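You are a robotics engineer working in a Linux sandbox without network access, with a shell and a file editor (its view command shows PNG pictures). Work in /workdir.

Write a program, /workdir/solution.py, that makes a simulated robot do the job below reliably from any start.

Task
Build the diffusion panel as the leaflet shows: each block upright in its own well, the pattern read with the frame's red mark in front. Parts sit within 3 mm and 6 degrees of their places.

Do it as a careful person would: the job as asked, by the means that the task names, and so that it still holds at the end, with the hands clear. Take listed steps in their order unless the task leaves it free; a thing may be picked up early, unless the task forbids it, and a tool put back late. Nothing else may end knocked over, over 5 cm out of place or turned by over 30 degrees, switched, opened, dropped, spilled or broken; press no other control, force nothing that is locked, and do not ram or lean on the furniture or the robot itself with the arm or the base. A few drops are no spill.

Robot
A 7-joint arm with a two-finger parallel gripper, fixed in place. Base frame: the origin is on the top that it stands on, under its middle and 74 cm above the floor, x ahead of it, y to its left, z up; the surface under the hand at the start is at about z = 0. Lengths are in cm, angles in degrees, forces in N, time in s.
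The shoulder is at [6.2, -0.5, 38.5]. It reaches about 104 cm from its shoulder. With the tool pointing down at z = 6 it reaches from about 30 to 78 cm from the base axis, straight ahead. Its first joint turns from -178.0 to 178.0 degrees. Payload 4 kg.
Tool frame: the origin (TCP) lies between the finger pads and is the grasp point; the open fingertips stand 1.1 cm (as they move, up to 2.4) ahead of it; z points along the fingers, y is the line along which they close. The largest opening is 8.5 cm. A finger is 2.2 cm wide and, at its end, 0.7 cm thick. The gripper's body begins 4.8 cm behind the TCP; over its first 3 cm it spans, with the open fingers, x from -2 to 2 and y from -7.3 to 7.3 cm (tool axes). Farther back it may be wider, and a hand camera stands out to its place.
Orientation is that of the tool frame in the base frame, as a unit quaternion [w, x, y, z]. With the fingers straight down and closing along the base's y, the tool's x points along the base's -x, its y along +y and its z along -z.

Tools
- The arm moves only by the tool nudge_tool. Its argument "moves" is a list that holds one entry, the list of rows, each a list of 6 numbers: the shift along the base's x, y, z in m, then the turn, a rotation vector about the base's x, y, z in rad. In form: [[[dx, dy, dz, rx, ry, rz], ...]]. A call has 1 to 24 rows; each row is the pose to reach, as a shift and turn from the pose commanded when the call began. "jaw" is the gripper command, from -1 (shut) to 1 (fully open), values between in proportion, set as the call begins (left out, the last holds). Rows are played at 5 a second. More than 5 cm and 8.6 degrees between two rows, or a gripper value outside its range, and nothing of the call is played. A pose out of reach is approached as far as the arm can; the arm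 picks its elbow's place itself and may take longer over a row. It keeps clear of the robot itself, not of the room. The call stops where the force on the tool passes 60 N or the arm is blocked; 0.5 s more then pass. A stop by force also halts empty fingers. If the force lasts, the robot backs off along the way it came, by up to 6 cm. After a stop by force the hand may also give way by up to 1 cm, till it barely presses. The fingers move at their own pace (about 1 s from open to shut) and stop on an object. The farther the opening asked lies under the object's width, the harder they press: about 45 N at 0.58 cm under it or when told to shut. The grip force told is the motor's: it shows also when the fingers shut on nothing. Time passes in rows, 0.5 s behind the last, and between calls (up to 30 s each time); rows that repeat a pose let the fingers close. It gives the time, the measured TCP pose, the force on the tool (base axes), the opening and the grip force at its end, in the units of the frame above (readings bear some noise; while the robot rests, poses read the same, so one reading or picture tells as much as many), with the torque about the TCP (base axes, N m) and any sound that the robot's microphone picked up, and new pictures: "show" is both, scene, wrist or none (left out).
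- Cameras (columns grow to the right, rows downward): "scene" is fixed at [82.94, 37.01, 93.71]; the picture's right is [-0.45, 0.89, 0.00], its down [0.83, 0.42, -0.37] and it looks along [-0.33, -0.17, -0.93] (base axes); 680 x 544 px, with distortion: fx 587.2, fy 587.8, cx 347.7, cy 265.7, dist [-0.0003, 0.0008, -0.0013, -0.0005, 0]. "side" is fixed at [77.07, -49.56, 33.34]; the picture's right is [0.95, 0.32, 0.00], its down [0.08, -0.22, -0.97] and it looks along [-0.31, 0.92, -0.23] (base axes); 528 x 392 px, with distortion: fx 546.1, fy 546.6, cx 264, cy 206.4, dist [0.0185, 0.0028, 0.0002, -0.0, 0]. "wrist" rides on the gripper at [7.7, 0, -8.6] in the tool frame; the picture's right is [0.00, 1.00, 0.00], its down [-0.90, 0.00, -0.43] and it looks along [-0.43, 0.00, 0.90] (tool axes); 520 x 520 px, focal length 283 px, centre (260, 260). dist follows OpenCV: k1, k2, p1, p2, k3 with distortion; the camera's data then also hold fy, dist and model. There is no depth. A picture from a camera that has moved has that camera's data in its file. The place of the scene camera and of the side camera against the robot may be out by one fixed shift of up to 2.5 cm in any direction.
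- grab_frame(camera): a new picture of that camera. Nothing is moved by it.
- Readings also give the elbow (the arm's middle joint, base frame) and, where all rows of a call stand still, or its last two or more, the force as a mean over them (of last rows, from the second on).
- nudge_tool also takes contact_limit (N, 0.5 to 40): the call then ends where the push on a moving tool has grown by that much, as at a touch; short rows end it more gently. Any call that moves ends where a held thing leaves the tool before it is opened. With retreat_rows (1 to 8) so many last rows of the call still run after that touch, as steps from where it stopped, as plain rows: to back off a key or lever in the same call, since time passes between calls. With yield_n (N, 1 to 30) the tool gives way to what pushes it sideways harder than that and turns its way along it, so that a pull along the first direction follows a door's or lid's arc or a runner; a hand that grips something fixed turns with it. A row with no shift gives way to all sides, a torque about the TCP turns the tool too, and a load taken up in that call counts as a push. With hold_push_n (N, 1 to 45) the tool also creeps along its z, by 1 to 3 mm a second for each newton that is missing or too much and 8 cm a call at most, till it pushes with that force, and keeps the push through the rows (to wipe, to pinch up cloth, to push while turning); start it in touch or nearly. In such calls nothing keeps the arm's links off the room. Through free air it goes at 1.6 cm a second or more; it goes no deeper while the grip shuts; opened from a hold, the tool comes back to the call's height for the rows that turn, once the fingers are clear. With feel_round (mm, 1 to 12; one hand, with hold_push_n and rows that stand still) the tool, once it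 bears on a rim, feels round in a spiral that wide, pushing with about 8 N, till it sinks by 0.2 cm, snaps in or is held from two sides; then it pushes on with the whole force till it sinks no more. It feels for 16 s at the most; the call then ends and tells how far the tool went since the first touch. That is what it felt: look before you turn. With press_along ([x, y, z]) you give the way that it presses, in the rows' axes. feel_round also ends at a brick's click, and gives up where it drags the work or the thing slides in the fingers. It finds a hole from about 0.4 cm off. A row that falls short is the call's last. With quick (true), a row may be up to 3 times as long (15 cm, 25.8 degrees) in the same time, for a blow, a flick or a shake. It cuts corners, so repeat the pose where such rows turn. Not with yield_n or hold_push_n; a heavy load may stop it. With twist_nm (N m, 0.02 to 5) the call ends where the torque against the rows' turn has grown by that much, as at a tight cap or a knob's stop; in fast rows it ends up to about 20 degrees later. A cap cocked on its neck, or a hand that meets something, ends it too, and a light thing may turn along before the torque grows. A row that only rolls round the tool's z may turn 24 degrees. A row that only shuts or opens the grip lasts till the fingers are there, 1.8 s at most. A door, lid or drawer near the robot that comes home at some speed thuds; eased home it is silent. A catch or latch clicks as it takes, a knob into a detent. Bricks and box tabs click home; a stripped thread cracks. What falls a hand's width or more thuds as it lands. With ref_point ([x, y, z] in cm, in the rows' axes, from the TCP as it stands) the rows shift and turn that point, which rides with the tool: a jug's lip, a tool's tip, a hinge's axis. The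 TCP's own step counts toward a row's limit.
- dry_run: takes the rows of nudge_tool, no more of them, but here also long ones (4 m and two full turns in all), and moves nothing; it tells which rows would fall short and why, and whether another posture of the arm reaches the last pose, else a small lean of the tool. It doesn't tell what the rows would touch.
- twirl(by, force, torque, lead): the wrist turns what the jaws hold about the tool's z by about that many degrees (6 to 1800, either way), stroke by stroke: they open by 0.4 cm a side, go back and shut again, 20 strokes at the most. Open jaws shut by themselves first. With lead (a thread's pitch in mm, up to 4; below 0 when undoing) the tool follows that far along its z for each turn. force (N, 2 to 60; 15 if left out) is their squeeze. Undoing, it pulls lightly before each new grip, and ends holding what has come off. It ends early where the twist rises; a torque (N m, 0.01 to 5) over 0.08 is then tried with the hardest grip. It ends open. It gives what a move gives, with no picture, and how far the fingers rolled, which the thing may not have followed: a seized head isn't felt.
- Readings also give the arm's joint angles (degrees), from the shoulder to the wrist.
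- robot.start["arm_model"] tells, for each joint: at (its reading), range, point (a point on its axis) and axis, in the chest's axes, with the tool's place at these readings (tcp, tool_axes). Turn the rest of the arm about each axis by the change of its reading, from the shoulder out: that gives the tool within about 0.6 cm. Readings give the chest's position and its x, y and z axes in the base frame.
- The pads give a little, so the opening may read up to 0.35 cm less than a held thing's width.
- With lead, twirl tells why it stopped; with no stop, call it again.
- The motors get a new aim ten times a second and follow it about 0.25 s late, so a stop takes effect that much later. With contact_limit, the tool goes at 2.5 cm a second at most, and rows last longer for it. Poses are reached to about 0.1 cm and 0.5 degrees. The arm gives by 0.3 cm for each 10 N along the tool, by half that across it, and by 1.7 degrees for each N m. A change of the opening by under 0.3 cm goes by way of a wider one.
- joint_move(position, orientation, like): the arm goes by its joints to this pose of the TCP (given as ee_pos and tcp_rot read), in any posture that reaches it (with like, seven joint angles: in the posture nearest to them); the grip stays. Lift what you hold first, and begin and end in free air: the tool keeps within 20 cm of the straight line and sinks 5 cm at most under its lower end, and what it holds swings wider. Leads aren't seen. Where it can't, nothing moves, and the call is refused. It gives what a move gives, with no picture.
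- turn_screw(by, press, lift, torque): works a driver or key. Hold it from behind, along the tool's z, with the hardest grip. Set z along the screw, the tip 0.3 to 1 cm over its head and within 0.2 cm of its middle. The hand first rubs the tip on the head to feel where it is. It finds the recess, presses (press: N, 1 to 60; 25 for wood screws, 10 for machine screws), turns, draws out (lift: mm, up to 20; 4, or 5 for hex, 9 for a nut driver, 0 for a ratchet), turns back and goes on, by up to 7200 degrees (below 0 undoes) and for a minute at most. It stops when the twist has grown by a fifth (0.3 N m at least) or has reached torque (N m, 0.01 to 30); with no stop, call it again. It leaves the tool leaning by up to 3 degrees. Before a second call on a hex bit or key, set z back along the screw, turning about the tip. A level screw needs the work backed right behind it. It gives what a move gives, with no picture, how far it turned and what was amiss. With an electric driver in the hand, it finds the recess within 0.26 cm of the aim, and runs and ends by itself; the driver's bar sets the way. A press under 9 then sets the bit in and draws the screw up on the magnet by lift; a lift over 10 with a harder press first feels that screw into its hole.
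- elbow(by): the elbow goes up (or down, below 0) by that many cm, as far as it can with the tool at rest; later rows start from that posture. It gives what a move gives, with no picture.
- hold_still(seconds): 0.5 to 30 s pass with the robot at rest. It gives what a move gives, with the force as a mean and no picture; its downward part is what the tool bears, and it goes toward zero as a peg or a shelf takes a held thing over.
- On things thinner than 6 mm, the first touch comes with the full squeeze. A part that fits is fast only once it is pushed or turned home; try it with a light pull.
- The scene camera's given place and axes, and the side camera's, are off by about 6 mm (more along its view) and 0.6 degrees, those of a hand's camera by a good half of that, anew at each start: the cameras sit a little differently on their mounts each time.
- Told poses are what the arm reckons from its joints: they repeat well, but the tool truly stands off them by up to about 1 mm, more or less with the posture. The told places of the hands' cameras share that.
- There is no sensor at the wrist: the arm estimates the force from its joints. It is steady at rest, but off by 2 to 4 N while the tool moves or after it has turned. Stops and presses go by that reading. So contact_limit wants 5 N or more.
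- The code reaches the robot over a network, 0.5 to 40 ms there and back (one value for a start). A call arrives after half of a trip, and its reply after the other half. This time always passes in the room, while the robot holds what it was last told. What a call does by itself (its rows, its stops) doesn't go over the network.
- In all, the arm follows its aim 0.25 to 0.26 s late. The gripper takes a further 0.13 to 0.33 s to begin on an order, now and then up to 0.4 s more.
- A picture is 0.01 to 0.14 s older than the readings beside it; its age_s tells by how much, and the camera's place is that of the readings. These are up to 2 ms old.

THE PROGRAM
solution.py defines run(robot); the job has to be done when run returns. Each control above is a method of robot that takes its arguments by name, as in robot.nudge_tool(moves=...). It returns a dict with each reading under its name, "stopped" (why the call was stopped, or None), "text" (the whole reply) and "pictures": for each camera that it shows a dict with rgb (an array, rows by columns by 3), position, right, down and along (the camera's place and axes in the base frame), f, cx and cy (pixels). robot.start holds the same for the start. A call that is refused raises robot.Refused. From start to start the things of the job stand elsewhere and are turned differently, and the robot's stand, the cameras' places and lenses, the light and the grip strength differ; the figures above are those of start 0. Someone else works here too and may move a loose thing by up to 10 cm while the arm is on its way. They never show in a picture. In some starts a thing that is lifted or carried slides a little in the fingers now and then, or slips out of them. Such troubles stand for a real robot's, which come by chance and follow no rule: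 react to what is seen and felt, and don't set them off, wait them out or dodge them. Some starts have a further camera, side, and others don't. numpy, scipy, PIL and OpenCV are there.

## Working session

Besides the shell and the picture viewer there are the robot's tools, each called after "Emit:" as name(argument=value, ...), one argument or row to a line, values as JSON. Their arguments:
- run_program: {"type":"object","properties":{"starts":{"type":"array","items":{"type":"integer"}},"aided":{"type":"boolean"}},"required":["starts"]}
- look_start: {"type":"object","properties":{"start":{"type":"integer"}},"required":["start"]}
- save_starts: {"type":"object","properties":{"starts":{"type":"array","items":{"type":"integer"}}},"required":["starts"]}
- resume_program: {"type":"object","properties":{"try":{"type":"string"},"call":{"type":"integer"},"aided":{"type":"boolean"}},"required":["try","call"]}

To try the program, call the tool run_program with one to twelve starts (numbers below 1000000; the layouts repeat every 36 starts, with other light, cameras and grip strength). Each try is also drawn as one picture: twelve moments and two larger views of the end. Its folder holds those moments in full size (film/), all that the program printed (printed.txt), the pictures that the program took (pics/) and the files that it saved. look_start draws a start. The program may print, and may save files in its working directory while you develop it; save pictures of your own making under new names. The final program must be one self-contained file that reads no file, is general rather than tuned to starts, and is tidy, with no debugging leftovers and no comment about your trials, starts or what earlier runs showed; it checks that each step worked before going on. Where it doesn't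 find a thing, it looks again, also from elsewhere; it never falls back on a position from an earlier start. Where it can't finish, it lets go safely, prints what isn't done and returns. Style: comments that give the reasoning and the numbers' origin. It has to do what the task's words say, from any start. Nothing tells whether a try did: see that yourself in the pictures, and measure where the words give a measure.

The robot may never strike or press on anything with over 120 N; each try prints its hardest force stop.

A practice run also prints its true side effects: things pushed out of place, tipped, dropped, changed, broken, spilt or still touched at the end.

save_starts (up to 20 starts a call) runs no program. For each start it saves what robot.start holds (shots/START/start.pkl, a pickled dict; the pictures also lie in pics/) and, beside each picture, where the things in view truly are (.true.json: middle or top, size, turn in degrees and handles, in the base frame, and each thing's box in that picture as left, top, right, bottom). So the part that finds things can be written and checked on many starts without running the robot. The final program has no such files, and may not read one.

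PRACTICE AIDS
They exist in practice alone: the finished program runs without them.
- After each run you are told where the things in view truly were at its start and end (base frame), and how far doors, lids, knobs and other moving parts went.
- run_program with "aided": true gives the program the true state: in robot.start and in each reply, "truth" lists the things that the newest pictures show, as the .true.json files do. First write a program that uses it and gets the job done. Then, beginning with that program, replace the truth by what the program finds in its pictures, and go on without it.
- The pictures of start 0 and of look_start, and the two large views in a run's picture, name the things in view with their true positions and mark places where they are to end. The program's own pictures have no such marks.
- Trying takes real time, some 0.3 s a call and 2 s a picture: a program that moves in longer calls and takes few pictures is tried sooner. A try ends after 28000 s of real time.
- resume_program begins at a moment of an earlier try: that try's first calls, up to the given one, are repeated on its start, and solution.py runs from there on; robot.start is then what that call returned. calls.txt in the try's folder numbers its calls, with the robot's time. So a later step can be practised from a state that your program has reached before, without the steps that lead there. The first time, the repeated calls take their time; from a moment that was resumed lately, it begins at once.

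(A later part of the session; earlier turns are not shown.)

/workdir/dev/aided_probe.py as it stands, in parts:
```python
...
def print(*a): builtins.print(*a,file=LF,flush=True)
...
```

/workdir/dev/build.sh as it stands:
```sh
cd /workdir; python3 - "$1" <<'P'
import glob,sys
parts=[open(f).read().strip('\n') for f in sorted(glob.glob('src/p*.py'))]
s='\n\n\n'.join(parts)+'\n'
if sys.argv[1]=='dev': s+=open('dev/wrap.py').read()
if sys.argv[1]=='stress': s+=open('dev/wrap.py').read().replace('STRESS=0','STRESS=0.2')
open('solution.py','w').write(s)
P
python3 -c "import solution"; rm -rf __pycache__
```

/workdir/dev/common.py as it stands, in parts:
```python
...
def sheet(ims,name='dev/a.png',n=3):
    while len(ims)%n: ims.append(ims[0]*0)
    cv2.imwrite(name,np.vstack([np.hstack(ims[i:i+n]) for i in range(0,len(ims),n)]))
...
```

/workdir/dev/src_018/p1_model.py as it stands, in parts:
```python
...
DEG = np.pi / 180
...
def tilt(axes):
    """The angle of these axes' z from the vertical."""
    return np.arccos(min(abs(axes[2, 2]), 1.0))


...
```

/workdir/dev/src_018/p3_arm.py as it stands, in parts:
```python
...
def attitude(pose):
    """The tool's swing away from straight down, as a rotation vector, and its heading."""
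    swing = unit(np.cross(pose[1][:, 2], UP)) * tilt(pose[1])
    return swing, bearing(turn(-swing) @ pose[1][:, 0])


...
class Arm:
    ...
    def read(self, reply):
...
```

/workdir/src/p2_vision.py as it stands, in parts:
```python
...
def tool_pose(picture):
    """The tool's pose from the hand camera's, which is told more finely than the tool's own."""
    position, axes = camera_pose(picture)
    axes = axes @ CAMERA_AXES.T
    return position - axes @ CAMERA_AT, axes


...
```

Emit:
run_program(
  starts=[1000,1001,1002,1003,1004,1005,1006,1007,1008,1009,1010,1011],
)

```text
start 1000: the program ran to its end; ended at 577 s after 248 calls; force stops 0; side effects: none; picture: runs/020_start1000/film.png
truly, at the start (base frame, cm): panel frame middle [47.4, 25.6, 2.2], turned 90.0 degrees; panel block middle [53.1, 0.6, 3.4], turned 86.0 degrees; panel block middle [46.2, -6.4, 5.4], turned 93.0 degrees; panel block middle [52.8, 43.6, 2.4], turned 91.0 degrees; panel block middle [45.7, 50.6, 4.4], turned 89.0 degrees; panel block middle [46.1, 7.6, 3.4], turned 87.0 degrees; panel block middle [38.8, 43.5, 4.4], turned 94.0 degrees; panel block middle [59.8, 43.7, 2.4], turned 92.0 degrees; panel block middle [52.1, 48.9, 3.4], turned 86.0 degrees; panel block middle [39.1, 0.5, 5.4], turned 88.0 degrees; panel block middle [60.1, 0.7, 2.4], turned 86.0 degrees; panel block middle [45.7, 57.6, 5.4], turned 93.0 degrees; panel block middle [53.2, -6.4, 4.4], turned 91.0 degrees; panel block middle [52.7, 57.6, 5.4], turned 89.0 degrees; panel block middle [58.6, 7.7, 2.4], turned -174.0 degrees; panel block middle [39.8, 9.4, 4.4], turned -138.0 degrees
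truly, at the end (base frame, cm): panel frame middle [47.4, 25.6, 2.2], turned 90.0 degrees; panel block middle [53.7, 21.5, 4.9], turned 90.0 degrees; panel block middle [45.3, 29.7, 6.9], turned 90.0 degrees; panel block middle [53.6, 17.4, 3.9], turned -180.0 degrees; panel block middle [49.4, 33.8, 5.9], turned 90.0 degrees; panel block middle [41.4, 17.4, 4.9], turned 90.0 degrees; panel block middle [49.5, 21.5, 5.9], turned -179.0 degrees; panel block middle [45.4, 33.7, 3.9], turned -180.0 degrees; panel block middle [45.4, 25.6, 4.9], turned 90.0 degrees; panel block middle [41.3, 21.4, 6.9], turned 91.0 degrees; panel block middle [41.3, 25.5, 3.9], turned 90.0 degrees; panel block middle [53.5, 33.8, 6.9], turned 91.0 degrees; panel block middle [41.3, 29.6, 5.9], turned 0.0 degrees; panel block middle [49.5, 25.6, 6.9], turned 90.0 degrees; panel block middle [45.4, 21.5, 3.9], turned -180.0 degrees; panel block middle [45.5, 17.4, 5.9], turned -180.0 degrees
Looking again, as the cream block isn't where it was.
The panel is built.

start 1001: the program ran to its end; ended at 751 s after 319 calls; force stops 0; side effects: none; picture: runs/020_start1001/film.png
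truly, at the start (base frame, cm): panel frame middle [47.2, 27.1, 2.2], turned 89.0 degrees; panel block middle [52.5, 2.0, 3.4], turned 85.0 degrees; panel block middle [45.4, -4.9, 5.4], turned 92.0 degrees; panel block middle [53.5, 46.5, 2.4], turned -83.0 degrees; panel block middle [47.2, 51.3, 4.4], turned 138.0 degrees; panel block middle [45.6, 9.1, 3.4], turned 86.0 degrees; panel block middle [38.9, 45.1, 4.4], turned 93.0 degrees; panel block middle [59.9, 45.0, 2.4], turned 91.0 degrees; panel block middle [52.9, 52.0, 3.4], turned 89.0 degrees; panel block middle [38.5, 2.1, 5.4], turned 87.0 degrees; panel block middle [59.5, 2.0, 2.4], turned 85.0 degrees; panel block middle [45.7, 57.2, 5.4], turned 91.0 degrees; panel block middle [51.8, -3.9, 4.4], turned 71.0 degrees; panel block middle [53.0, 59.0, 5.4], turned 88.0 degrees; panel block middle [59.6, 9.0, 2.4], turned 86.0 degrees; panel block middle [38.5, 10.0, 4.4], turned -177.0 degrees
truly, at the end (base frame, cm): panel frame middle [47.2, 27.1, 2.2], turned 89.0 degrees; panel block middle [53.3, 22.9, 4.9], turned -1.0 degrees; panel block middle [53.4, 35.2, 6.9], turned 90.0 degrees; panel block middle [49.3, 31.2, 3.9], turned -1.0 degrees; panel block middle [53.4, 27.1, 5.9], turned -91.0 degrees; panel block middle [41.2, 35.3, 4.9], turned 90.0 degrees; panel block middle [45.1, 18.9, 5.9], turned 179.0 degrees; panel block middle [45.2, 35.2, 3.9], turned 179.0 degrees; panel block middle [53.4, 31.1, 4.9], turned 89.0 degrees; panel block middle [49.2, 18.8, 6.9], turned 90.0 degrees; panel block middle [45.2, 23.0, 3.9], turned 89.0 degrees; panel block middle [45.2, 31.2, 6.9], turned 89.0 degrees; panel block middle [41.1, 31.2, 5.9], turned 179.0 degrees; panel block middle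 [41.1, 23.0, 6.9], turned -1.0 degrees; panel block middle [41.1, 27.2, 3.9], turned 89.0 degrees; panel block middle [49.3, 23.0, 5.9], turned -90.0 degrees
Looking again, as the teal block has left the fingers.
Looking again, as the teal block has left the fingers.
Looking again, as the orange block has left the fingers.
Looking again, as the brown block has left the fingers.
The panel is built.

start 1002: the program ran to its end; ended at 625 s after 253 calls; force stops 0; side effects: none; picture: runs/020_start1002/film.png
truly, at the start (base frame, cm): panel frame middle [46.8, 22.0, 2.2], turned 90.0 degrees; panel block middle [52.3, -3.0, 3.4], turned 86.0 degrees; panel block middle [45.3, -10.0, 5.4], turned 93.0 degrees; panel block middle [52.3, 38.6, 2.4], turned -92.0 degrees; panel block middle [44.1, 46.1, 4.4], turned 56.0 degrees; panel block middle [45.3, 4.0, 3.4], turned 87.0 degrees; panel block middle [38.3, 40.0, 4.4], turned 94.0 degrees; panel block middle [59.3, 40.0, 2.4], turned 92.0 degrees; panel block middle [51.2, 48.5, 3.4], turned -28.0 degrees; panel block middle [38.3, -3.0, 5.4], turned 88.0 degrees; panel block middle [59.3, -3.0, 2.4], turned 86.0 degrees; panel block middle [45.3, 54.0, 5.4], turned 93.0 degrees; panel block middle [52.3, -10.0, 4.4], turned 91.0 degrees; panel block middle [52.3, 54.0, 5.4], turned 89.0 degrees; panel block middle [59.3, 4.0, 2.4], turned 87.0 degrees; panel block middle [38.3, 4.0, 4.4], turned 94.0 degrees
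truly, at the end (base frame, cm): panel frame middle [46.8, 22.0, 2.2], turned 90.0 degrees; panel block middle [53.0, 18.0, 4.9], turned 90.0 degrees; panel block middle [40.7, 18.0, 6.9], turned 90.0 degrees; panel block middle [40.7, 22.1, 3.9], turned -90.0 degrees; panel block middle [48.9, 30.2, 5.9], turned 90.0 degrees; panel block middle [40.7, 30.3, 4.9], turned 90.0 degrees; panel block middle [48.9, 18.0, 5.9], turned 180.0 degrees; panel block middle [48.9, 26.2, 3.9], turned 180.0 degrees; panel block middle [53.0, 26.1, 4.9], turned -90.0 degrees; panel block middle [48.9, 13.9, 6.9], turned 90.0 degrees; panel block middle [44.8, 30.3, 3.9], turned 90.0 degrees; panel block middle [44.8, 26.1, 6.9], turned 90.0 degrees; panel block middle [40.7, 26.1, 5.9], turned -180.0 degrees; panel block middle [48.8, 22.0, 6.9], turned 90.0 degrees; panel block middle [44.8, 17.9, 3.9], turned 90.0 degrees; panel block middle [44.7, 13.8, 5.9], turned -180.0 degrees
The panel is built.

start 1003: the program ran to its end; ended at 734 s after 302 calls; force stops 0; side effects: none; picture: runs/020_start1003/film.png
truly, at the start (base frame, cm): panel frame middle [48.0, 31.7, 2.2], turned 90.0 degrees; panel block middle [51.9, 6.6, 3.4], turned -88.0 degrees; panel block middle [46.6, -0.3, 5.4], turned 93.0 degrees; panel block middle [53.4, 49.8, 2.4], turned 91.0 degrees; panel block middle [46.3, 56.7, 4.4], turned 89.0 degrees; panel block middle [46.5, 13.7, 3.4], turned 87.0 degrees; panel block middle [39.4, 49.7, 4.4], turned 94.0 degrees; panel block middle [60.4, 49.8, 2.4], turned 92.0 degrees; panel block middle [53.3, 56.8, 3.4], turned 90.0 degrees; panel block middle [41.0, 5.7, 5.4], turned 63.0 degrees; panel block middle [61.2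, 5.7, 2.4], turned -64.0 degrees; panel block middle [46.3, 63.7, 5.4], turned 93.0 degrees; panel block middle [53.6, -0.2, 4.4], turned 91.0 degrees; panel block middle [52.3, 63.3, 5.4], turned -57.0 degrees; panel block middle [60.2, 12.8, 2.4], turned 7.0 degrees; panel block middle [39.5, 13.7, 4.4], turned 94.0 degrees
truly, at the end (base frame, cm): panel frame middle [48.0, 31.8, 2.2], turned 90.0 degrees; panel block middle [41.8, 39.9, 4.9], turned -90.0 degrees; panel block middle [45.9, 35.8, 6.9], turned 90.0 degrees; panel block middle [45.9, 40.0, 3.9], turned 90.0 degrees; panel block middle [50.0, 40.0, 5.9], turned -90.0 degrees; panel block middle [41.9, 23.5, 4.9], turned 90.0 degrees; panel block middle [46.0, 23.5, 5.9], turned -180.0 degrees; panel block middle [54.2, 23.6, 3.9], turned -180.0 degrees; panel block middle [54.2, 27.7, 4.9], turned 90.0 degrees; panel block middle [54.1, 40.0, 6.9], turned 90.0 degrees; panel block middle [46.0, 27.7, 3.9], turned -90.0 degrees; panel block middle [50.1, 23.6, 6.9], turned 90.0 degrees; panel block middle [41.8, 35.8, 5.9], turned 0.0 degrees; panel block middle [50.0, 31.8, 6.9], turned -90.0 degrees; panel block middle [41.9, 31.7, 3.9], turned 0.0 degrees; panel block middle [50.1, 27.7, 5.9], turned -180.0 degrees
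Looking again, as the orange block has left the fingers.
Looking again, as the orange block has left the fingers.
The panel is built.

start 1004: the program ran to its end; ended at 839 s after 354 calls; force stops 0; side effects: none; picture: runs/020_start1004/film.png
truly, at the start (base frame, cm): panel frame middle [47.7, 27.1, 2.2], turned 91.0 degrees; panel block middle [53.5, 2.2, 3.4], turned 87.0 degrees; panel block middle [46.6, -4.9, 5.4], turned 94.0 degrees; panel block middle [53.1, 45.2, 2.4], turned 92.0 degrees; panel block middle [45.2, 51.3, 4.4], turned 54.0 degrees; panel block middle [45.5, 10.7, 3.4], turned 102.0 degrees; panel block middle [39.1, 45.0, 4.4], turned 95.0 degrees; panel block middle [60.8, 46.8, 2.4], turned -159.0 degrees; panel block middle [53.0, 52.2, 3.4], turned 91.0 degrees; panel block middle [39.5, 2.0, 5.4], turned 89.0 degrees; panel block middle [60.5, 2.3, 2.4], turned 87.0 degrees; panel block middle [45.9, 59.1, 5.4], turned 94.0 degrees; panel block middle [53.6, -4.8, 4.4], turned 92.0 degrees; panel block middle [53.8, 59.5, 5.4], turned 164.0 degrees; panel block middle [61.1, 10.9, 2.4], turned 115.0 degrees; panel block middle [39.4, 9.0, 4.4], turned 95.0 degrees
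truly, at the end (base frame, cm): panel frame middle [47.7, 27.2, 2.2], turned 91.0 degrees; panel block middle [41.5, 35.3, 4.9], turned 91.0 degrees; panel block middle [41.7, 23.0, 6.9], turned 91.0 degrees; panel block middle [49.8, 31.3, 3.9], turned 91.0 degrees; panel block middle [49.7, 35.4, 5.9], turned 91.0 degrees; panel block middle [41.7, 18.9, 4.9], turned 90.0 degrees; panel block middle [45.8, 18.9, 5.9], turned -179.0 degrees; panel block middle [54.0, 19.1, 3.9], turned -89.0 degrees; panel block middle [53.9, 23.2, 4.9], turned 1.0 degrees; panel block middle [45.7, 31.2, 6.9], turned 91.0 degrees; panel block middle [41.6, 27.1, 3.9], turned 90.0 degrees; panel block middle [49.9, 19.0, 6.9], turned 90.0 degrees; panel block middle [41.5, 31.2, 5.9], turned 1.0 degrees; panel block middle [49.8, 27.2, 6.9], turned 91.0 degrees; panel block middle [45.7, 23.0, 3.9], turned 91.0 degrees; panel block middle [49.9, 23.1, 5.9], turned -179.0 degrees
Looking again, as the cream block has left the fingers.
Looking again, as the orange block has left the fingers.
Looking again, as the orange block has left the fingers.
Looking again, as the orange block has left the fingers.
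Looking again, as the brown block has left the fingers.
The panel is built.

start 1005: the program ran to its end; ended at 598 s after 257 calls; force stops 0; side effects: none; picture: runs/020_start1005/film.png
truly, at the start (base frame, cm): panel frame middle [48.0, 21.6, 2.2], turned 90.0 degrees; panel block middle [53.6, -3.3, 3.4], turned 86.0 degrees; panel block middle [46.6, -10.4, 5.4], turned 93.0 degrees; panel block middle [53.5, 39.7, 2.4], turned 91.0 degrees; panel block middle [46.5, 48.2, 4.4], turned -89.0 degrees; panel block middle [46.8, 5.3, 3.4], turned 136.0 degrees; panel block middle [39.5, 39.6, 4.4], turned 94.0 degrees; panel block middle [60.5, 39.7, 2.4], turned 92.0 degrees; panel block middle [53.5, 46.7, 3.4], turned 90.0 degrees; panel block middle [39.6, -3.4, 5.4], turned 88.0 degrees; panel block middle [60.6, -3.3, 2.4], turned 86.0 degrees; panel block middle [45.0, 54.8, 5.4], turned 89.0 degrees; panel block middle [53.6, -10.3, 4.4], turned 91.0 degrees; panel block middle [53.4, 53.7, 5.4], turned 89.0 degrees; panel block middle [60.6, 3.7, 2.4], turned 87.0 degrees; panel block middle [39.6, 3.6, 4.4], turned 94.0 degrees
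truly, at the end (base frame, cm): panel frame middle [48.0, 21.7, 2.2], turned 90.0 degrees; panel block middle [46.0, 21.7, 4.9], turned 90.0 degrees; panel block middle [46.0, 25.7, 6.9], turned 90.0 degrees; panel block middle [50.1, 25.8, 3.9], turned 90.0 degrees; panel block middle [54.2, 21.7, 5.9], turned -90.0 degrees; panel block middle [41.9, 13.5, 4.9], turned 90.0 degrees; panel block middle [50.1, 17.6, 5.9], turned 180.0 degrees; panel block middle [46.0, 29.9, 3.9], turned 90.0 degrees; panel block middle [54.2, 17.6, 4.9], turned 90.0 degrees; panel block middle [54.1, 29.8, 6.9], turned 90.0 degrees; panel block middle [46.0, 17.6, 3.9], turned 90.0 degrees; panel block middle [41.9, 17.6, 6.9], turned 90.0 degrees; panel block middle [41.9, 25.8, 5.9], turned 0.0 degrees; panel block middle [50.1, 21.7, 6.9], turned 90.0 degrees; panel block middle [41.9, 21.6, 3.9], turned 90.0 degrees; panel block middle [50.1, 29.9, 5.9], turned -180.0 degrees
Looking again, as the orange block has left the fingers.
The panel is built.

start 1006: the program ran to its end; ended at 844 s after 350 calls; force stops 0; side effects: none; picture: runs/020_start1006/film.png
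truly, at the start (base frame, cm): panel frame middle [46.8, 27.0, 2.2], turned 90.0 degrees; panel block middle [52.3, 2.0, 3.4], turned 86.0 degrees; panel block middle [45.3, -5.0, 5.4], turned 93.0 degrees; panel block middle [52.3, 45.0, 2.4], turned 91.0 degrees; panel block middle [45.3, 52.0, 4.4], turned 89.0 degrees; panel block middle [45.3, 9.0, 3.4], turned 87.0 degrees; panel block middle [38.3, 45.0, 4.4], turned 94.0 degrees; panel block middle [59.3, 45.0, 2.4], turned 92.0 degrees; panel block middle [52.3, 52.0, 3.4], turned 90.0 degrees; panel block middle [39.9, 0.1, 5.4], turned -12.0 degrees; panel block middle [57.9, 1.0, 2.4], turned -176.0 degrees; panel block middle [44.0, 58.8, 5.4], turned 124.0 degrees; panel block middle [51.1, -3.8, 4.4], turned -123.0 degrees; panel block middle [50.6, 57.1, 5.4], turned 3.0 degrees; panel block middle [59.3, 9.0, 2.4], turned 87.0 degrees; panel block middle [38.3, 9.0, 4.4], turned 94.0 degrees
truly, at the end (base frame, cm): panel frame middle [46.8, 27.0, 2.2], turned 90.0 degrees; panel block middle [52.9, 23.0, 4.9], turned 0.0 degrees; panel block middle [40.7, 22.9, 6.9], turned 90.0 degrees; panel block middle [48.9, 31.1, 3.9], turned 90.0 degrees; panel block middle [48.9, 35.3, 5.9], turned 0.0 degrees; panel block middle [40.6, 35.2, 4.9], turned 90.0 degrees; panel block middle [44.7, 18.8, 5.9], turned 180.0 degrees; panel block middle [44.8, 35.2, 3.9], turned 180.0 degrees; panel block middle [53.0, 31.1, 4.9], turned 90.0 degrees; panel block middle [52.9, 35.3, 6.9], turned 0.0 degrees; panel block middle [44.8, 22.9, 3.9], turned 180.0 degrees; panel block middle [48.9, 18.9, 6.9], turned 90.0 degrees; panel block middle [52.9, 27.0, 5.9], turned -90.0 degrees; panel block middle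 [48.8, 27.1, 6.9], turned 180.0 degrees; panel block middle [40.6, 27.0, 3.9], turned 90.0 degrees; panel block middle [40.6, 31.1, 5.9], turned 180.0 degrees
Looking again, as the teal block has left the fingers.
Looking again, as the orange block has left the fingers.
Looking again, as the brown block has left the fingers.
The panel is built.

start 1007: the program ran to its end; ended at 569 s after 242 calls; force stops 0; side effects: none; picture: runs/020_start1007/film.png
truly, at the start (base frame, cm): panel frame middle [48.7, 26.2, 2.2], turned 103.0 degrees; panel block middle [52.3, 2.0, 3.4], turned 86.0 degrees; panel block middle [45.3, -5.0, 5.4], turned 93.0 degrees; panel block middle [52.3, 45.0, 2.4], turned 91.0 degrees; panel block middle [45.3, 52.0, 4.4], turned 89.0 degrees; panel block middle [45.3, 9.0, 3.4], turned 87.0 degrees; panel block middle [38.3, 45.0, 4.4], turned 94.0 degrees; panel block middle [59.3, 45.0, 2.4], turned 92.0 degrees; panel block middle [52.3, 52.0, 3.4], turned 90.0 degrees; panel block middle [38.3, 2.0, 5.4], turned 88.0 degrees; panel block middle [59.3, 2.0, 2.4], turned 86.0 degrees; panel block middle [45.3, 59.0, 5.4], turned 93.0 degrees; panel block middle [53.6, -3.9, 4.4], turned -62.0 degrees; panel block middle [54.2, 57.7, 5.4], turned -101.0 degrees; panel block middle [59.3, 9.0, 2.4], turned 87.0 degrees; panel block middle [38.3, 9.0, 4.4], turned 94.0 degrees
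truly, at the end (base frame, cm): panel frame middle [48.7, 26.2, 2.2], turned 103.0 degrees; panel block middle [53.7, 31.6, 4.9], turned 103.0 degrees; panel block middle [43.7, 20.8, 6.9], turned 103.0 degrees; panel block middle [49.8, 30.7, 3.9], turned 103.0 degrees; panel block middle [54.7, 27.6, 5.9], turned 103.0 degrees; panel block middle [44.6, 16.9, 4.9], turned 103.0 degrees; panel block middle [48.6, 17.8, 5.9], turned -167.0 degrees; panel block middle [44.9, 33.8, 3.9], turned -167.0 degrees; panel block middle [46.7, 25.7, 4.9], turned 13.0 degrees; panel block middle [45.8, 29.8, 6.9], turned 103.0 degrees; panel block middle [47.7, 21.7, 3.9], turned 103.0 degrees; panel block middle [52.6, 18.7, 6.9], turned 103.0 degrees; panel block middle [41.8, 28.8, 5.9], turned -167.0 degrees; panel block middle [50.7, 26.6, 6.9], turned -167.0 degrees; panel block middle [42.7, 24.8, 3.9], turned 103.0 degrees; panel block middle [51.6, 22.6, 5.9], turned -167.0 degrees
The panel is built.

start 1008: the program ran to its end; ended at 2608 s after 1120 calls; force stops 0; side effects: none; picture: runs/020_start1008/film.png
truly, at the start (base frame, cm): panel frame middle [46.8, 27.0, 2.2], turned 90.0 degrees; panel block middle [52.3, 2.0, 3.4], turned 86.0 degrees; panel block middle [45.3, -5.0, 5.4], turned 93.0 degrees; panel block middle [52.3, 45.0, 2.4], turned 91.0 degrees; panel block middle [44.8, 53.7, 4.4], turned 169.0 degrees; panel block middle [45.3, 9.0, 3.4], turned 87.0 degrees; panel block middle [38.3, 45.0, 4.4], turned 94.0 degrees; panel block middle [59.3, 45.0, 2.4], turned 92.0 degrees; panel block middle [52.3, 52.0, 3.4], turned 90.0 degrees; panel block middle [38.3, 2.0, 5.4], turned 88.0 degrees; panel block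 middle [59.3, 2.0, 2.4], turned 86.0 degrees; panel block middle [45.3, 59.0, 5.4], turned 93.0 degrees; panel block middle [51.0, -3.6, 4.4], turned 84.0 degrees; panel block middle [52.3, 59.0, 5.4], turned 89.0 degrees; panel block middle [57.9, 10.3, 2.4], turned 1.0 degrees; panel block middle [36.7, 8.5, 4.4], turned -45.0 degrees
truly, at the end (base frame, cm): panel frame middle [46.6, 23.4, 2.2], turned 100.0 degrees; panel block middle [52.0, 28.5, 4.9], turned 10.0 degrees; panel block middle [47.3, 5.5, 5.4], turned 44.0 degrees; panel block middle [48.0, 27.9, 3.9], turned 100.0 degrees; panel block middle [52.6, 24.5, 5.9], turned 100.0 degrees; panel block middle [39.2, 30.5, 4.9], turned 10.0 degrees; panel block middle [49.3, 19.8, 5.9], turned 100.0 degrees; panel block middle [43.3, 31.2, 3.9], turned -170.0 degrees; panel block middle [44.6, 23.1, 4.9], turned 10.0 degrees; panel block middle [38.3, 2.0, 5.4], turned 88.0 degrees; panel block middle [45.3, 19.1, 3.9], turned 100.0 degrees; panel block middle [45.3, 59.0, 5.4], turned 93.0 degrees; panel block middle [39.9, 26.5, 5.9], turned 10.0 degrees; panel block middle [44.4, 43.1, 5.4], turned 90.0 degrees; panel block middle [40.5, 22.4, 3.9], turned 10.0 degrees; panel block middle [46.0, 15.0, 5.9], turned 10.0 degrees
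gain, as something is in the way over the well.
Looking again, as something is in the way over the well.
Looking again, as something is in the way over the well.
Looking again, as something is in the way over the well.
Looking again, as something is in the way over the well.
Looking again, as something is in the way over the well.
Looking again, as something is in the way over the well.
Looking again, as something is in the way over the well.
Looking again, as something is in the way over the well.
Looking again, as something is in the way over the well.
Looking again, as something is in the way over the well.
Looking again, as something is in the way over the well.
Looking again, as something is in the way over the well.
Looking again, as something is in the way over the well.
Looking again, as something is in the way over the well.
Looking again, as the brown block has left the fingers.
Looking again, as something is in the way over the well.
Looking again, as something is in the way over the well.
Looking again, as something is in the way over the well.
Looking again, as something is in the way over the well.
Looking again, as something is in the way over the well.
Looking again, as something is in the way over the well.
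Looking again, as something is in the way over the well.
Looking again, as something is in the way over the well.
Looking again, as something is in the way over the well.
Looking again, as something is in the way over the well.
Looking again, as something is in the way over the well.
Looking again, as something is in the way over the well.
Looking again, as something is in the way over the well.
Looking again, as something is in the way over the well.
Looking again, as something is in the way over the well.
Looking again, as something is in the way over the well.
Looking again, as something is in the way over the well.
Looking again, as something is in the way over the well.
Looking again, as something is in the way over the well.
Looking again, as something is in the way over the well.
Looking again, as something is in the way over the well.
Looking again, as something is in the way over the well.
Looking again, as something is in the way over the well.
Looking again, as something is in the way over the well.
Looking again, as something is in the way over the well.
Looking again, as something is in the way over the well.
Not done: no block in the wells [(0, 1), (1, 3), (2, 0), (2, 2), (3, 4)] (row from the back, column from the left).

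start 1009: the program ran to its end; ended at 592 s after 250 calls; force stops 0; side effects: none; picture: runs/020_start1009/film.png
truly, at the start (base frame, cm): panel frame middle [41.8, 37.0, 2.2], turned 90.0 degrees; panel block middle [47.3, 12.0, 3.4], turned 86.0 degrees; panel block middle [42.1, 5.6, 5.4], turned 93.0 degrees; panel block middle [47.3, 55.0, 2.4], turned 91.0 degrees; panel block middle [40.3, 62.0, 4.4], turned 89.0 degrees; panel block middle [41.5, 20.1, 3.4], turned -167.0 degrees; panel block middle [34.8, 53.2, 4.4], turned -96.0 degrees; panel block middle [54.3, 55.0, 2.4], turned 92.0 degrees; panel block middle [47.3, 62.0, 3.4], turned 90.0 degrees; panel block middle [33.3, 12.0, 5.4], turned 88.0 degrees; panel block middle [54.3, 12.0, 2.4], turned 86.0 degrees; panel block middle [40.3, 69.0, 5.4], turned 93.0 degrees; panel block middle [47.3, 5.0, 4.4], turned 91.0 degrees; panel block middle [47.3, 69.0, 5.4], turned 89.0 degrees; panel block middle [54.3, 19.0, 2.4], turned 87.0 degrees; panel block middle [33.3, 19.0, 4.4], turned 94.0 degrees
truly, at the end (base frame, cm): panel frame middle [41.8, 37.0, 2.2], turned 90.0 degrees; panel block middle [39.8, 37.1, 4.9], turned 90.0 degrees; panel block middle [35.7, 32.9, 6.9], turned 90.0 degrees; panel block middle [39.8, 45.3, 3.9], turned 90.0 degrees; panel block middle [47.9, 37.0, 5.9], turned 90.0 degrees; panel block middle [35.7, 45.2, 4.9], turned -180.0 degrees; panel block middle [39.8, 28.8, 5.9], turned -90.0 degrees; panel block middle [48.0, 28.8, 3.9], turned -180.0 degrees; panel block middle [47.9, 33.0, 4.9], turned -90.0 degrees; panel block middle [39.8, 41.1, 6.9], turned 90.0 degrees; panel block middle [39.8, 33.0, 3.9], turned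 90.0 degrees; panel block middle [43.9, 28.9, 6.9], turned 0.0 degrees; panel block middle [35.6, 41.1, 5.9], turned 0.0 degrees; panel block middle [43.8, 37.1, 6.9], turned 0.0 degrees; panel block middle [35.6, 37.1, 3.9], turned 90.0 degrees; panel block middle [43.9, 32.9, 5.9], turned -180.0 degrees
The panel is built.

start 1010: the program ran to its end; ended at 571 s after 244 calls; force stops 0; side effects: none; picture: runs/020_start1010/film.png
truly, at the start (base frame, cm): panel frame middle [46.8, 27.0, 2.2], turned 90.0 degrees; panel block middle [53.6, 3.1, 3.4], turned -134.0 degrees; panel block middle [45.3, -5.0, 5.4], turned 93.0 degrees; panel block middle [52.3, 45.0, 2.4], turned 91.0 degrees; panel block middle [45.3, 52.0, 4.4], turned 89.0 degrees; panel block middle [45.3, 9.0, 3.4], turned 87.0 degrees; panel block middle [38.3, 45.0, 4.4], turned 94.0 degrees; panel block middle [59.3, 45.0, 2.4], turned 92.0 degrees; panel block middle [52.3, 52.0, 3.4], turned 90.0 degrees; panel block middle [38.3, 2.0, 5.4], turned 88.0 degrees; panel block middle [59.3, 2.0, 2.4], turned 86.0 degrees; panel block middle [45.3, 59.0, 5.4], turned 93.0 degrees; panel block middle [52.3, -5.0, 4.4], turned 91.0 degrees; panel block middle [52.3, 59.0, 5.4], turned 89.0 degrees; panel block middle [59.3, 9.0, 2.4], turned 87.0 degrees; panel block middle [38.3, 9.0, 4.4], turned 94.0 degrees
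truly, at the end (base frame, cm): panel frame middle [46.8, 27.0, 2.2], turned 90.0 degrees; panel block middle [40.7, 18.8, 4.9], turned -180.0 degrees; panel block middle [40.7, 22.9, 6.9], turned 90.0 degrees; panel block middle [48.9, 31.1, 3.9], turned 90.0 degrees; panel block middle [48.9, 35.2, 5.9], turned 90.0 degrees; panel block middle [44.8, 27.0, 4.9], turned 90.0 degrees; panel block middle [44.8, 18.8, 5.9], turned 180.0 degrees; panel block middle [44.8, 35.2, 3.9], turned -180.0 degrees; panel block middle [53.0, 31.1, 4.9], turned 0.0 degrees; panel block middle [44.8, 31.1, 6.9], turned 90.0 degrees; panel block middle [44.8, 22.9, 3.9], turned 90.0 degrees; panel block middle [48.9, 27.0, 6.9], turned 90.0 degrees; panel block middle [40.7, 31.0, 5.9], turned 180.0 degrees; panel block middle [48.9, 18.8, 6.9], turned 90.0 degrees; panel block middle [40.7, 27.0, 3.9], turned 90.0 degrees; panel block middle [48.9, 22.9, 5.9], turned -180.0 degrees
The panel is built.

start 1011: the program ran to its end; ended at 574 s after 247 calls; force stops 0; side effects: none; picture: runs/020_start1011/film.png
truly, at the start (base frame, cm): panel frame middle [46.8, 27.0, 2.2], turned 90.0 degrees; panel block middle [52.3, 2.0, 3.4], turned 86.0 degrees; panel block middle [45.3, -5.0, 5.4], turned 93.0 degrees; panel block middle [51.4, 43.6, 2.4], turned -40.0 degrees; panel block middle [45.3, 52.0, 4.4], turned 89.0 degrees; panel block middle [45.3, 9.0, 3.4], turned 87.0 degrees; panel block middle [38.3, 45.0, 4.4], turned 94.0 degrees; panel block middle [59.3, 45.0, 2.4], turned 92.0 degrees; panel block middle [53.4, 52.4, 3.4], turned 63.0 degrees; panel block middle [38.3, 2.0, 5.4], turned 88.0 degrees; panel block middle [59.3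, 2.0, 2.4], turned 86.0 degrees; panel block middle [45.3, 59.0, 5.4], turned 93.0 degrees; panel block middle [52.3, -5.0, 4.4], turned 91.0 degrees; panel block middle [52.3, 59.0, 5.4], turned 89.0 degrees; panel block middle [59.3, 9.0, 2.4], turned 87.0 degrees; panel block middle [38.3, 9.0, 4.4], turned 94.0 degrees
truly, at the end (base frame, cm): panel frame middle [46.8, 27.0, 2.2], turned 90.0 degrees; panel block middle [53.0, 23.0, 4.9], turned 90.0 degrees; panel block middle [40.6, 22.9, 6.9], turned 89.0 degrees; panel block middle [44.8, 35.2, 3.9], turned 0.0 degrees; panel block middle [48.9, 35.2, 5.9], turned 0.0 degrees; panel block middle [44.8, 27.0, 4.9], turned 90.0 degrees; panel block middle [44.8, 18.8, 5.9], turned -180.0 degrees; panel block middle [48.9, 31.1, 3.9], turned 180.0 degrees; panel block middle [40.7, 18.8, 4.9], turned 0.0 degrees; panel block middle [44.8, 31.1, 6.9], turned 90.0 degrees; panel block middle [44.7, 22.9, 3.9], turned 90.0 degrees; panel block middle [48.9, 27.0, 6.9], turned 90.0 degrees; panel block middle [40.6, 31.1, 5.9], turned 0.0 degrees; panel block middle [48.9, 18.8, 6.9], turned 90.0 degrees; panel block middle [40.7, 27.0, 3.9], turned 90.0 degrees; panel block middle [48.9, 22.9, 5.9], turned 180.0 degrees
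The panel is built.
```

```bash
cd /workdir; uniq -c runs/020_start1008/printed.txt | cut -c1-140; ls runs/020_start1008/pics | wc -l; cat runs/020_start1008/pics/100_wrist.json | head -c 700; echo; sed -n 185,200p runs/020_start1008/calls.txt | cut -c1-200
```

```text
      1 Looking again, as the cream block has left the fingers.
      2 Looking again, as the orange block has left the fingers.
      8 Looking again, as something is in the way over the well.
      1 Looking again, as the brown block has left the fingers.
     18 Looking again, as something is in the way over the well.
      1 Looking again, as the brown block has left the fingers.
     26 Looking again, as something is in the way over the well.
      1 Not done: no block in the wells [(0, 1), (1, 3), (2, 0), (2, 2), (3, 4)] (row from the back, column from the left).
1520
{"position": [60.73, 18.9, 15.3], "right": [0.0025, -1.0, 0.0033], "down": [-0.9016, -0.0009, 0.4327], "along": [-0.4326, -0.0041, -0.9016], "f": 282.9, "cx": 260.0, "cy": 260.0, "age_s": 0.033}
185 474.9 s nudge_tool
186 476.6 s nudge_tool
187 478.4 s nudge_tool
188 483.1 s nudge_tool
189 485.2 s nudge_tool
190 486.2 s nudge_tool
191 487.8 s nudge_tool
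192 489.1 s nudge_tool
193 491.0 s nudge_tool
194 494.2 s nudge_tool
195 496.0 s nudge_tool
196 497.7 s nudge_tool
197 499.5 s nudge_tool
198 501.1 s nudge_tool
199 515.1 s nudge_tool
200 518.4 s nudge_tool
```

View /workdir/runs/020_start1008/film.png

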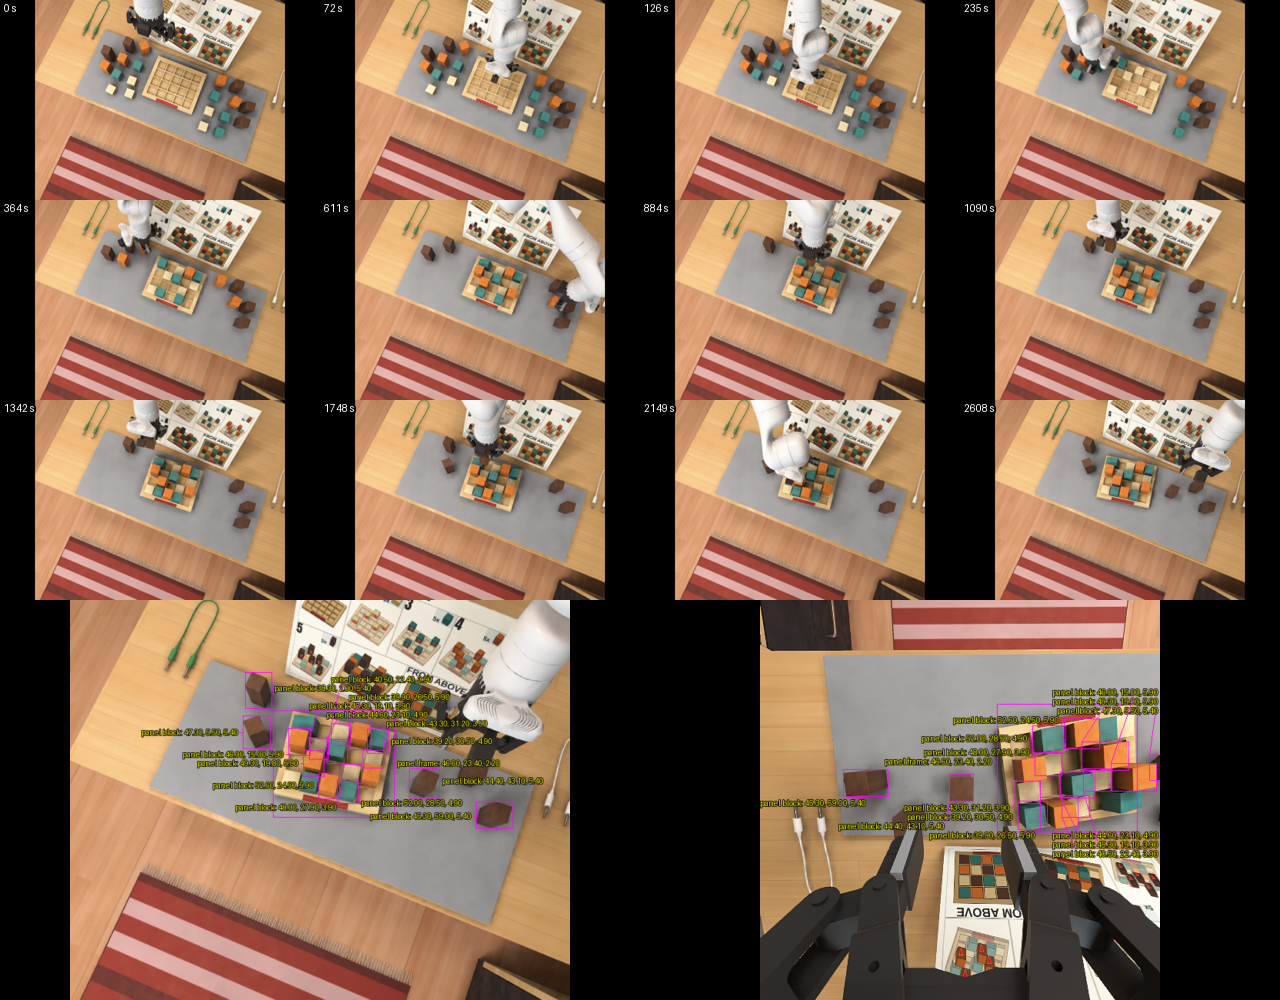

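```bash
cd /workdir; python3 - <<'E'
exec(open('dev/common.py').read())
for f in sorted(glob.glob('runs/020_start1008/pics/*_wrist.json'),key=lambda f:int(f.split('/')[-1].split('_')[0])):
    n=int(f.split('/')[-1].split('_')[0])
    if 255<=n<=300:
        p,a=tool_pose(json.load(open(f))); print(n,p,round(tilt(a)/DEG,1),round(attitude((p,a))[1]/DEG,1),end=' | ')
E
bash dev/build.sh dev
```

```text
255 [50.92 17.01 21.11] 0.1 0.1 | 256 [43.7   6.93 17.79] 24.9 0.0 | 257 [49.47  7.   20.69] 5.0 -0.0 | 258 [59.31  3.93 13.02] 0.1 -44.5 | 259 [59.38  3.97 10.68] 0.1 -44.5 | 260 [59.37  4.02  7.51] 0.1 -44.5 | 263 [48.85 22.98 18.01] 0.2 -0.2 | 265 [48.9  22.93 10.42] 0.2 0.2 | 266 [48.84 22.87  9.09] 0.2 0.2 | 269 [48.81 22.91 13.63] 0.2 0.2 | 271 [45.34  1.92 13.1 ] 0.1 -2.2 | 272 [45.32  2.   10.73] 0.1 -2.2 | 273 [45.29  2.05  9.12] 0.1 -2.2 | 276 [48.87 35.15 17.58] 0.2 -0.1 | 278 [48.8  35.19 11.91] 0.2 -0.1 | 279 [48.84 35.24 10.65] 0.1 -0.1 | 281 [48.83 35.24 13.6 ] 0.1 -0.1 | 282 [44.81 53.65 13.59] 0.4 79.1 | 284 [44.83 53.67 10.67] 0.4 79.1 | 285 [44.85 53.61  9.12] 0.3 79.1 | 288 [52.87 26.9  19.62] 0.3 0.3 | 290 [52.85 26.92 11.94] 0.1 -0.0 | 291 [52.84 26.98 10.64] 0.3 -0.1 | 293 [52.76 26.94 13.57] 0.4 -0.1 | 294 [45.37 -5.04 14.47] 0.1 1.6 | 295 [45.31 -4.97 12.66] 0.1 3.2 | 296 [45.25 -5.    9.46] 0.1 3.2 | 300 [40.6  22.92 20.01] 0.3 -0.1 | 
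```

Emit:
run_program(
  starts=[1008],
  aided=true,
)

```text
start 1008: the program ran to its end; ended at 578 s after 249 calls; force stops 0; side effects: none; picture: runs/021_start1008/film.png
truly, at the start (base frame, cm): panel frame middle [46.8, 27.0, 2.2], turned 90.0 degrees; panel block middle [52.3, 2.0, 3.4], turned 86.0 degrees; panel block middle [45.3, -5.0, 5.4], turned 93.0 degrees; panel block middle [52.3, 45.0, 2.4], turned 91.0 degrees; panel block middle [44.8, 53.7, 4.4], turned 169.0 degrees; panel block middle [45.3, 9.0, 3.4], turned 87.0 degrees; panel block middle [38.3, 45.0, 4.4], turned 94.0 degrees; panel block middle [59.3, 45.0, 2.4], turned 92.0 degrees; panel block middle [52.3, 52.0, 3.4], turned 90.0 degrees; panel block middle [38.3, 2.0, 5.4], turned 88.0 degrees; panel block middle [59.3, 2.0, 2.4], turned 86.0 degrees; panel block middle [45.3, 59.0, 5.4], turned 93.0 degrees; panel block middle [51.0, -3.6, 4.4], turned 84.0 degrees; panel block middle [52.3, 59.0, 5.4], turned 89.0 degrees; panel block middle [57.9, 10.3, 2.4], turned 1.0 degrees; panel block middle [36.7, 8.5, 4.4], turned -45.0 degrees
truly, at the end (base frame, cm): panel frame middle [46.8, 27.0, 2.2], turned 90.0 degrees; panel block middle [53.0, 31.2, 4.9], turned 0.0 degrees; panel block middle [40.7, 22.9, 6.9], turned 90.0 degrees; panel block middle [48.9, 31.1, 3.9], turned 90.0 degrees; panel block middle [53.0, 27.0, 5.9], turned 90.0 degrees; panel block middle [40.7, 35.2, 4.9], turned 0.0 degrees; panel block middle [48.9, 22.9, 5.9], turned -180.0 degrees; panel block middle [44.8, 35.2, 3.9], turned 90.0 degrees; panel block middle [44.8, 27.0, 4.9], turned 0.0 degrees; panel block middle [44.8, 31.1, 6.9], turned 90.0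 degrees; panel block middle [44.8, 22.9, 3.9], turned 90.0 degrees; panel block middle [48.9, 27.0, 6.9], turned 90.0 degrees; panel block middle [40.7, 31.1, 5.9], turned 0.0 degrees; panel block middle [48.9, 18.8, 6.9], turned 90.0 degrees; panel block middle [40.7, 27.0, 3.9], turned 0.0 degrees; panel block middle [44.8, 18.8, 5.9], turned 0.0 degrees
[37] the cream block isn't where it was.
[249] The panel is built.
retries (0, 'feel', 0, 'elbow', 0, 'drops', 0, 'calls', 250) cpu 58
```

```bash
cd /workdir; python3 - <<'E'
exec(open('dev/common.py').read())
ims=[]
for f in sorted(glob.glob('runs/020_start1008/pics/*_wrist.json'),key=lambda f:int(f.split('/')[-1].split('_')[0])):
    n=int(f.split('/')[-1].split('_')[0])
    if 296<=n<=345:
        p,a=tool_pose(json.load(open(f))); print(n,p,round(tilt(a)/DEG,1),round(attitude((p,a))[1]/DEG,1),end=' | ')
        im=cv2.imread(f[:-4]+'png'); cv2.putText(im,str(n),(5,25),0,.8,(255,0,0),2); ims.append(im)
sheet(ims[:3]+ims[7:10])
E
```

```text
296 [45.25 -5.    9.46] 0.1 3.2 | 300 [40.6  22.92 20.01] 0.3 -0.1 | 302 [40.71 23.45 13.27] 0.9 0.2 | 303 [40.71 23.45 13.27] 0.9 0.2 | 305 [36.93 13.48 21.05] 0.1 0.2 | 306 [43.23 23.49 21.33] 19.8 0.0 | 307 [36.83 33.38 21.11] 0.3 -0.3 | 308 [29.63 23.46 18.7 ] 25.1 0.1 | 309 [35.29 23.45 20.66] 4.8 0.2 | 310 [40.76 22.93 20.01] 0.2 -90.0 | 312 [40.82 23.3  13.72] 1.1 -89.9 | 313 [40.83 23.3  13.73] 1.1 -89.9 | 316 [36.93 13.27 21.09] 0.1 -0.2 | 317 [43.32 23.28 21.3 ] 20.0 0.1 | 318 [36.92 33.34 21.15] 0.1 -0.1 | 319 [29.68 23.22 18.72] 25.0 0.2 | 320 [35.41 23.27 20.67] 5.1 -0.2 | 321 [47.23  7.   12.98] 0.3 0.1 | 322 [47.27  7.01 10.55] 0.3 0.1 | 326 [47.22  7.04 14.41] 0.2 0.1 | 327 [47.41  6.99 14.51] 0.2 0.1 | 328 [47.36  7.   12.71] 0.2 0.1 | 329 [47.41  6.98  9.52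] 0.2 0.1 | 332 [40.72 22.83 20.04] 0.3 90.2 | 335 [40.7  23.29 13.24] 1.0 90.4 | 336 [40.7  23.28 13.24] 1.0 90.3 | 338 [36.88 13.33 21.05] 0.1 -0.1 | 339 [43.27 23.3  21.29] 19.8 -0.1 | 340 [36.86 33.36 21.17] 0.1 0.2 | 341 [29.64 23.34 18.76] 24.8 -0.0 | 342 [35.28 23.33 20.69] 5.2 -0.3 | 344 [40.72 22.65 19.98] 0.3 -179.8 | 
```

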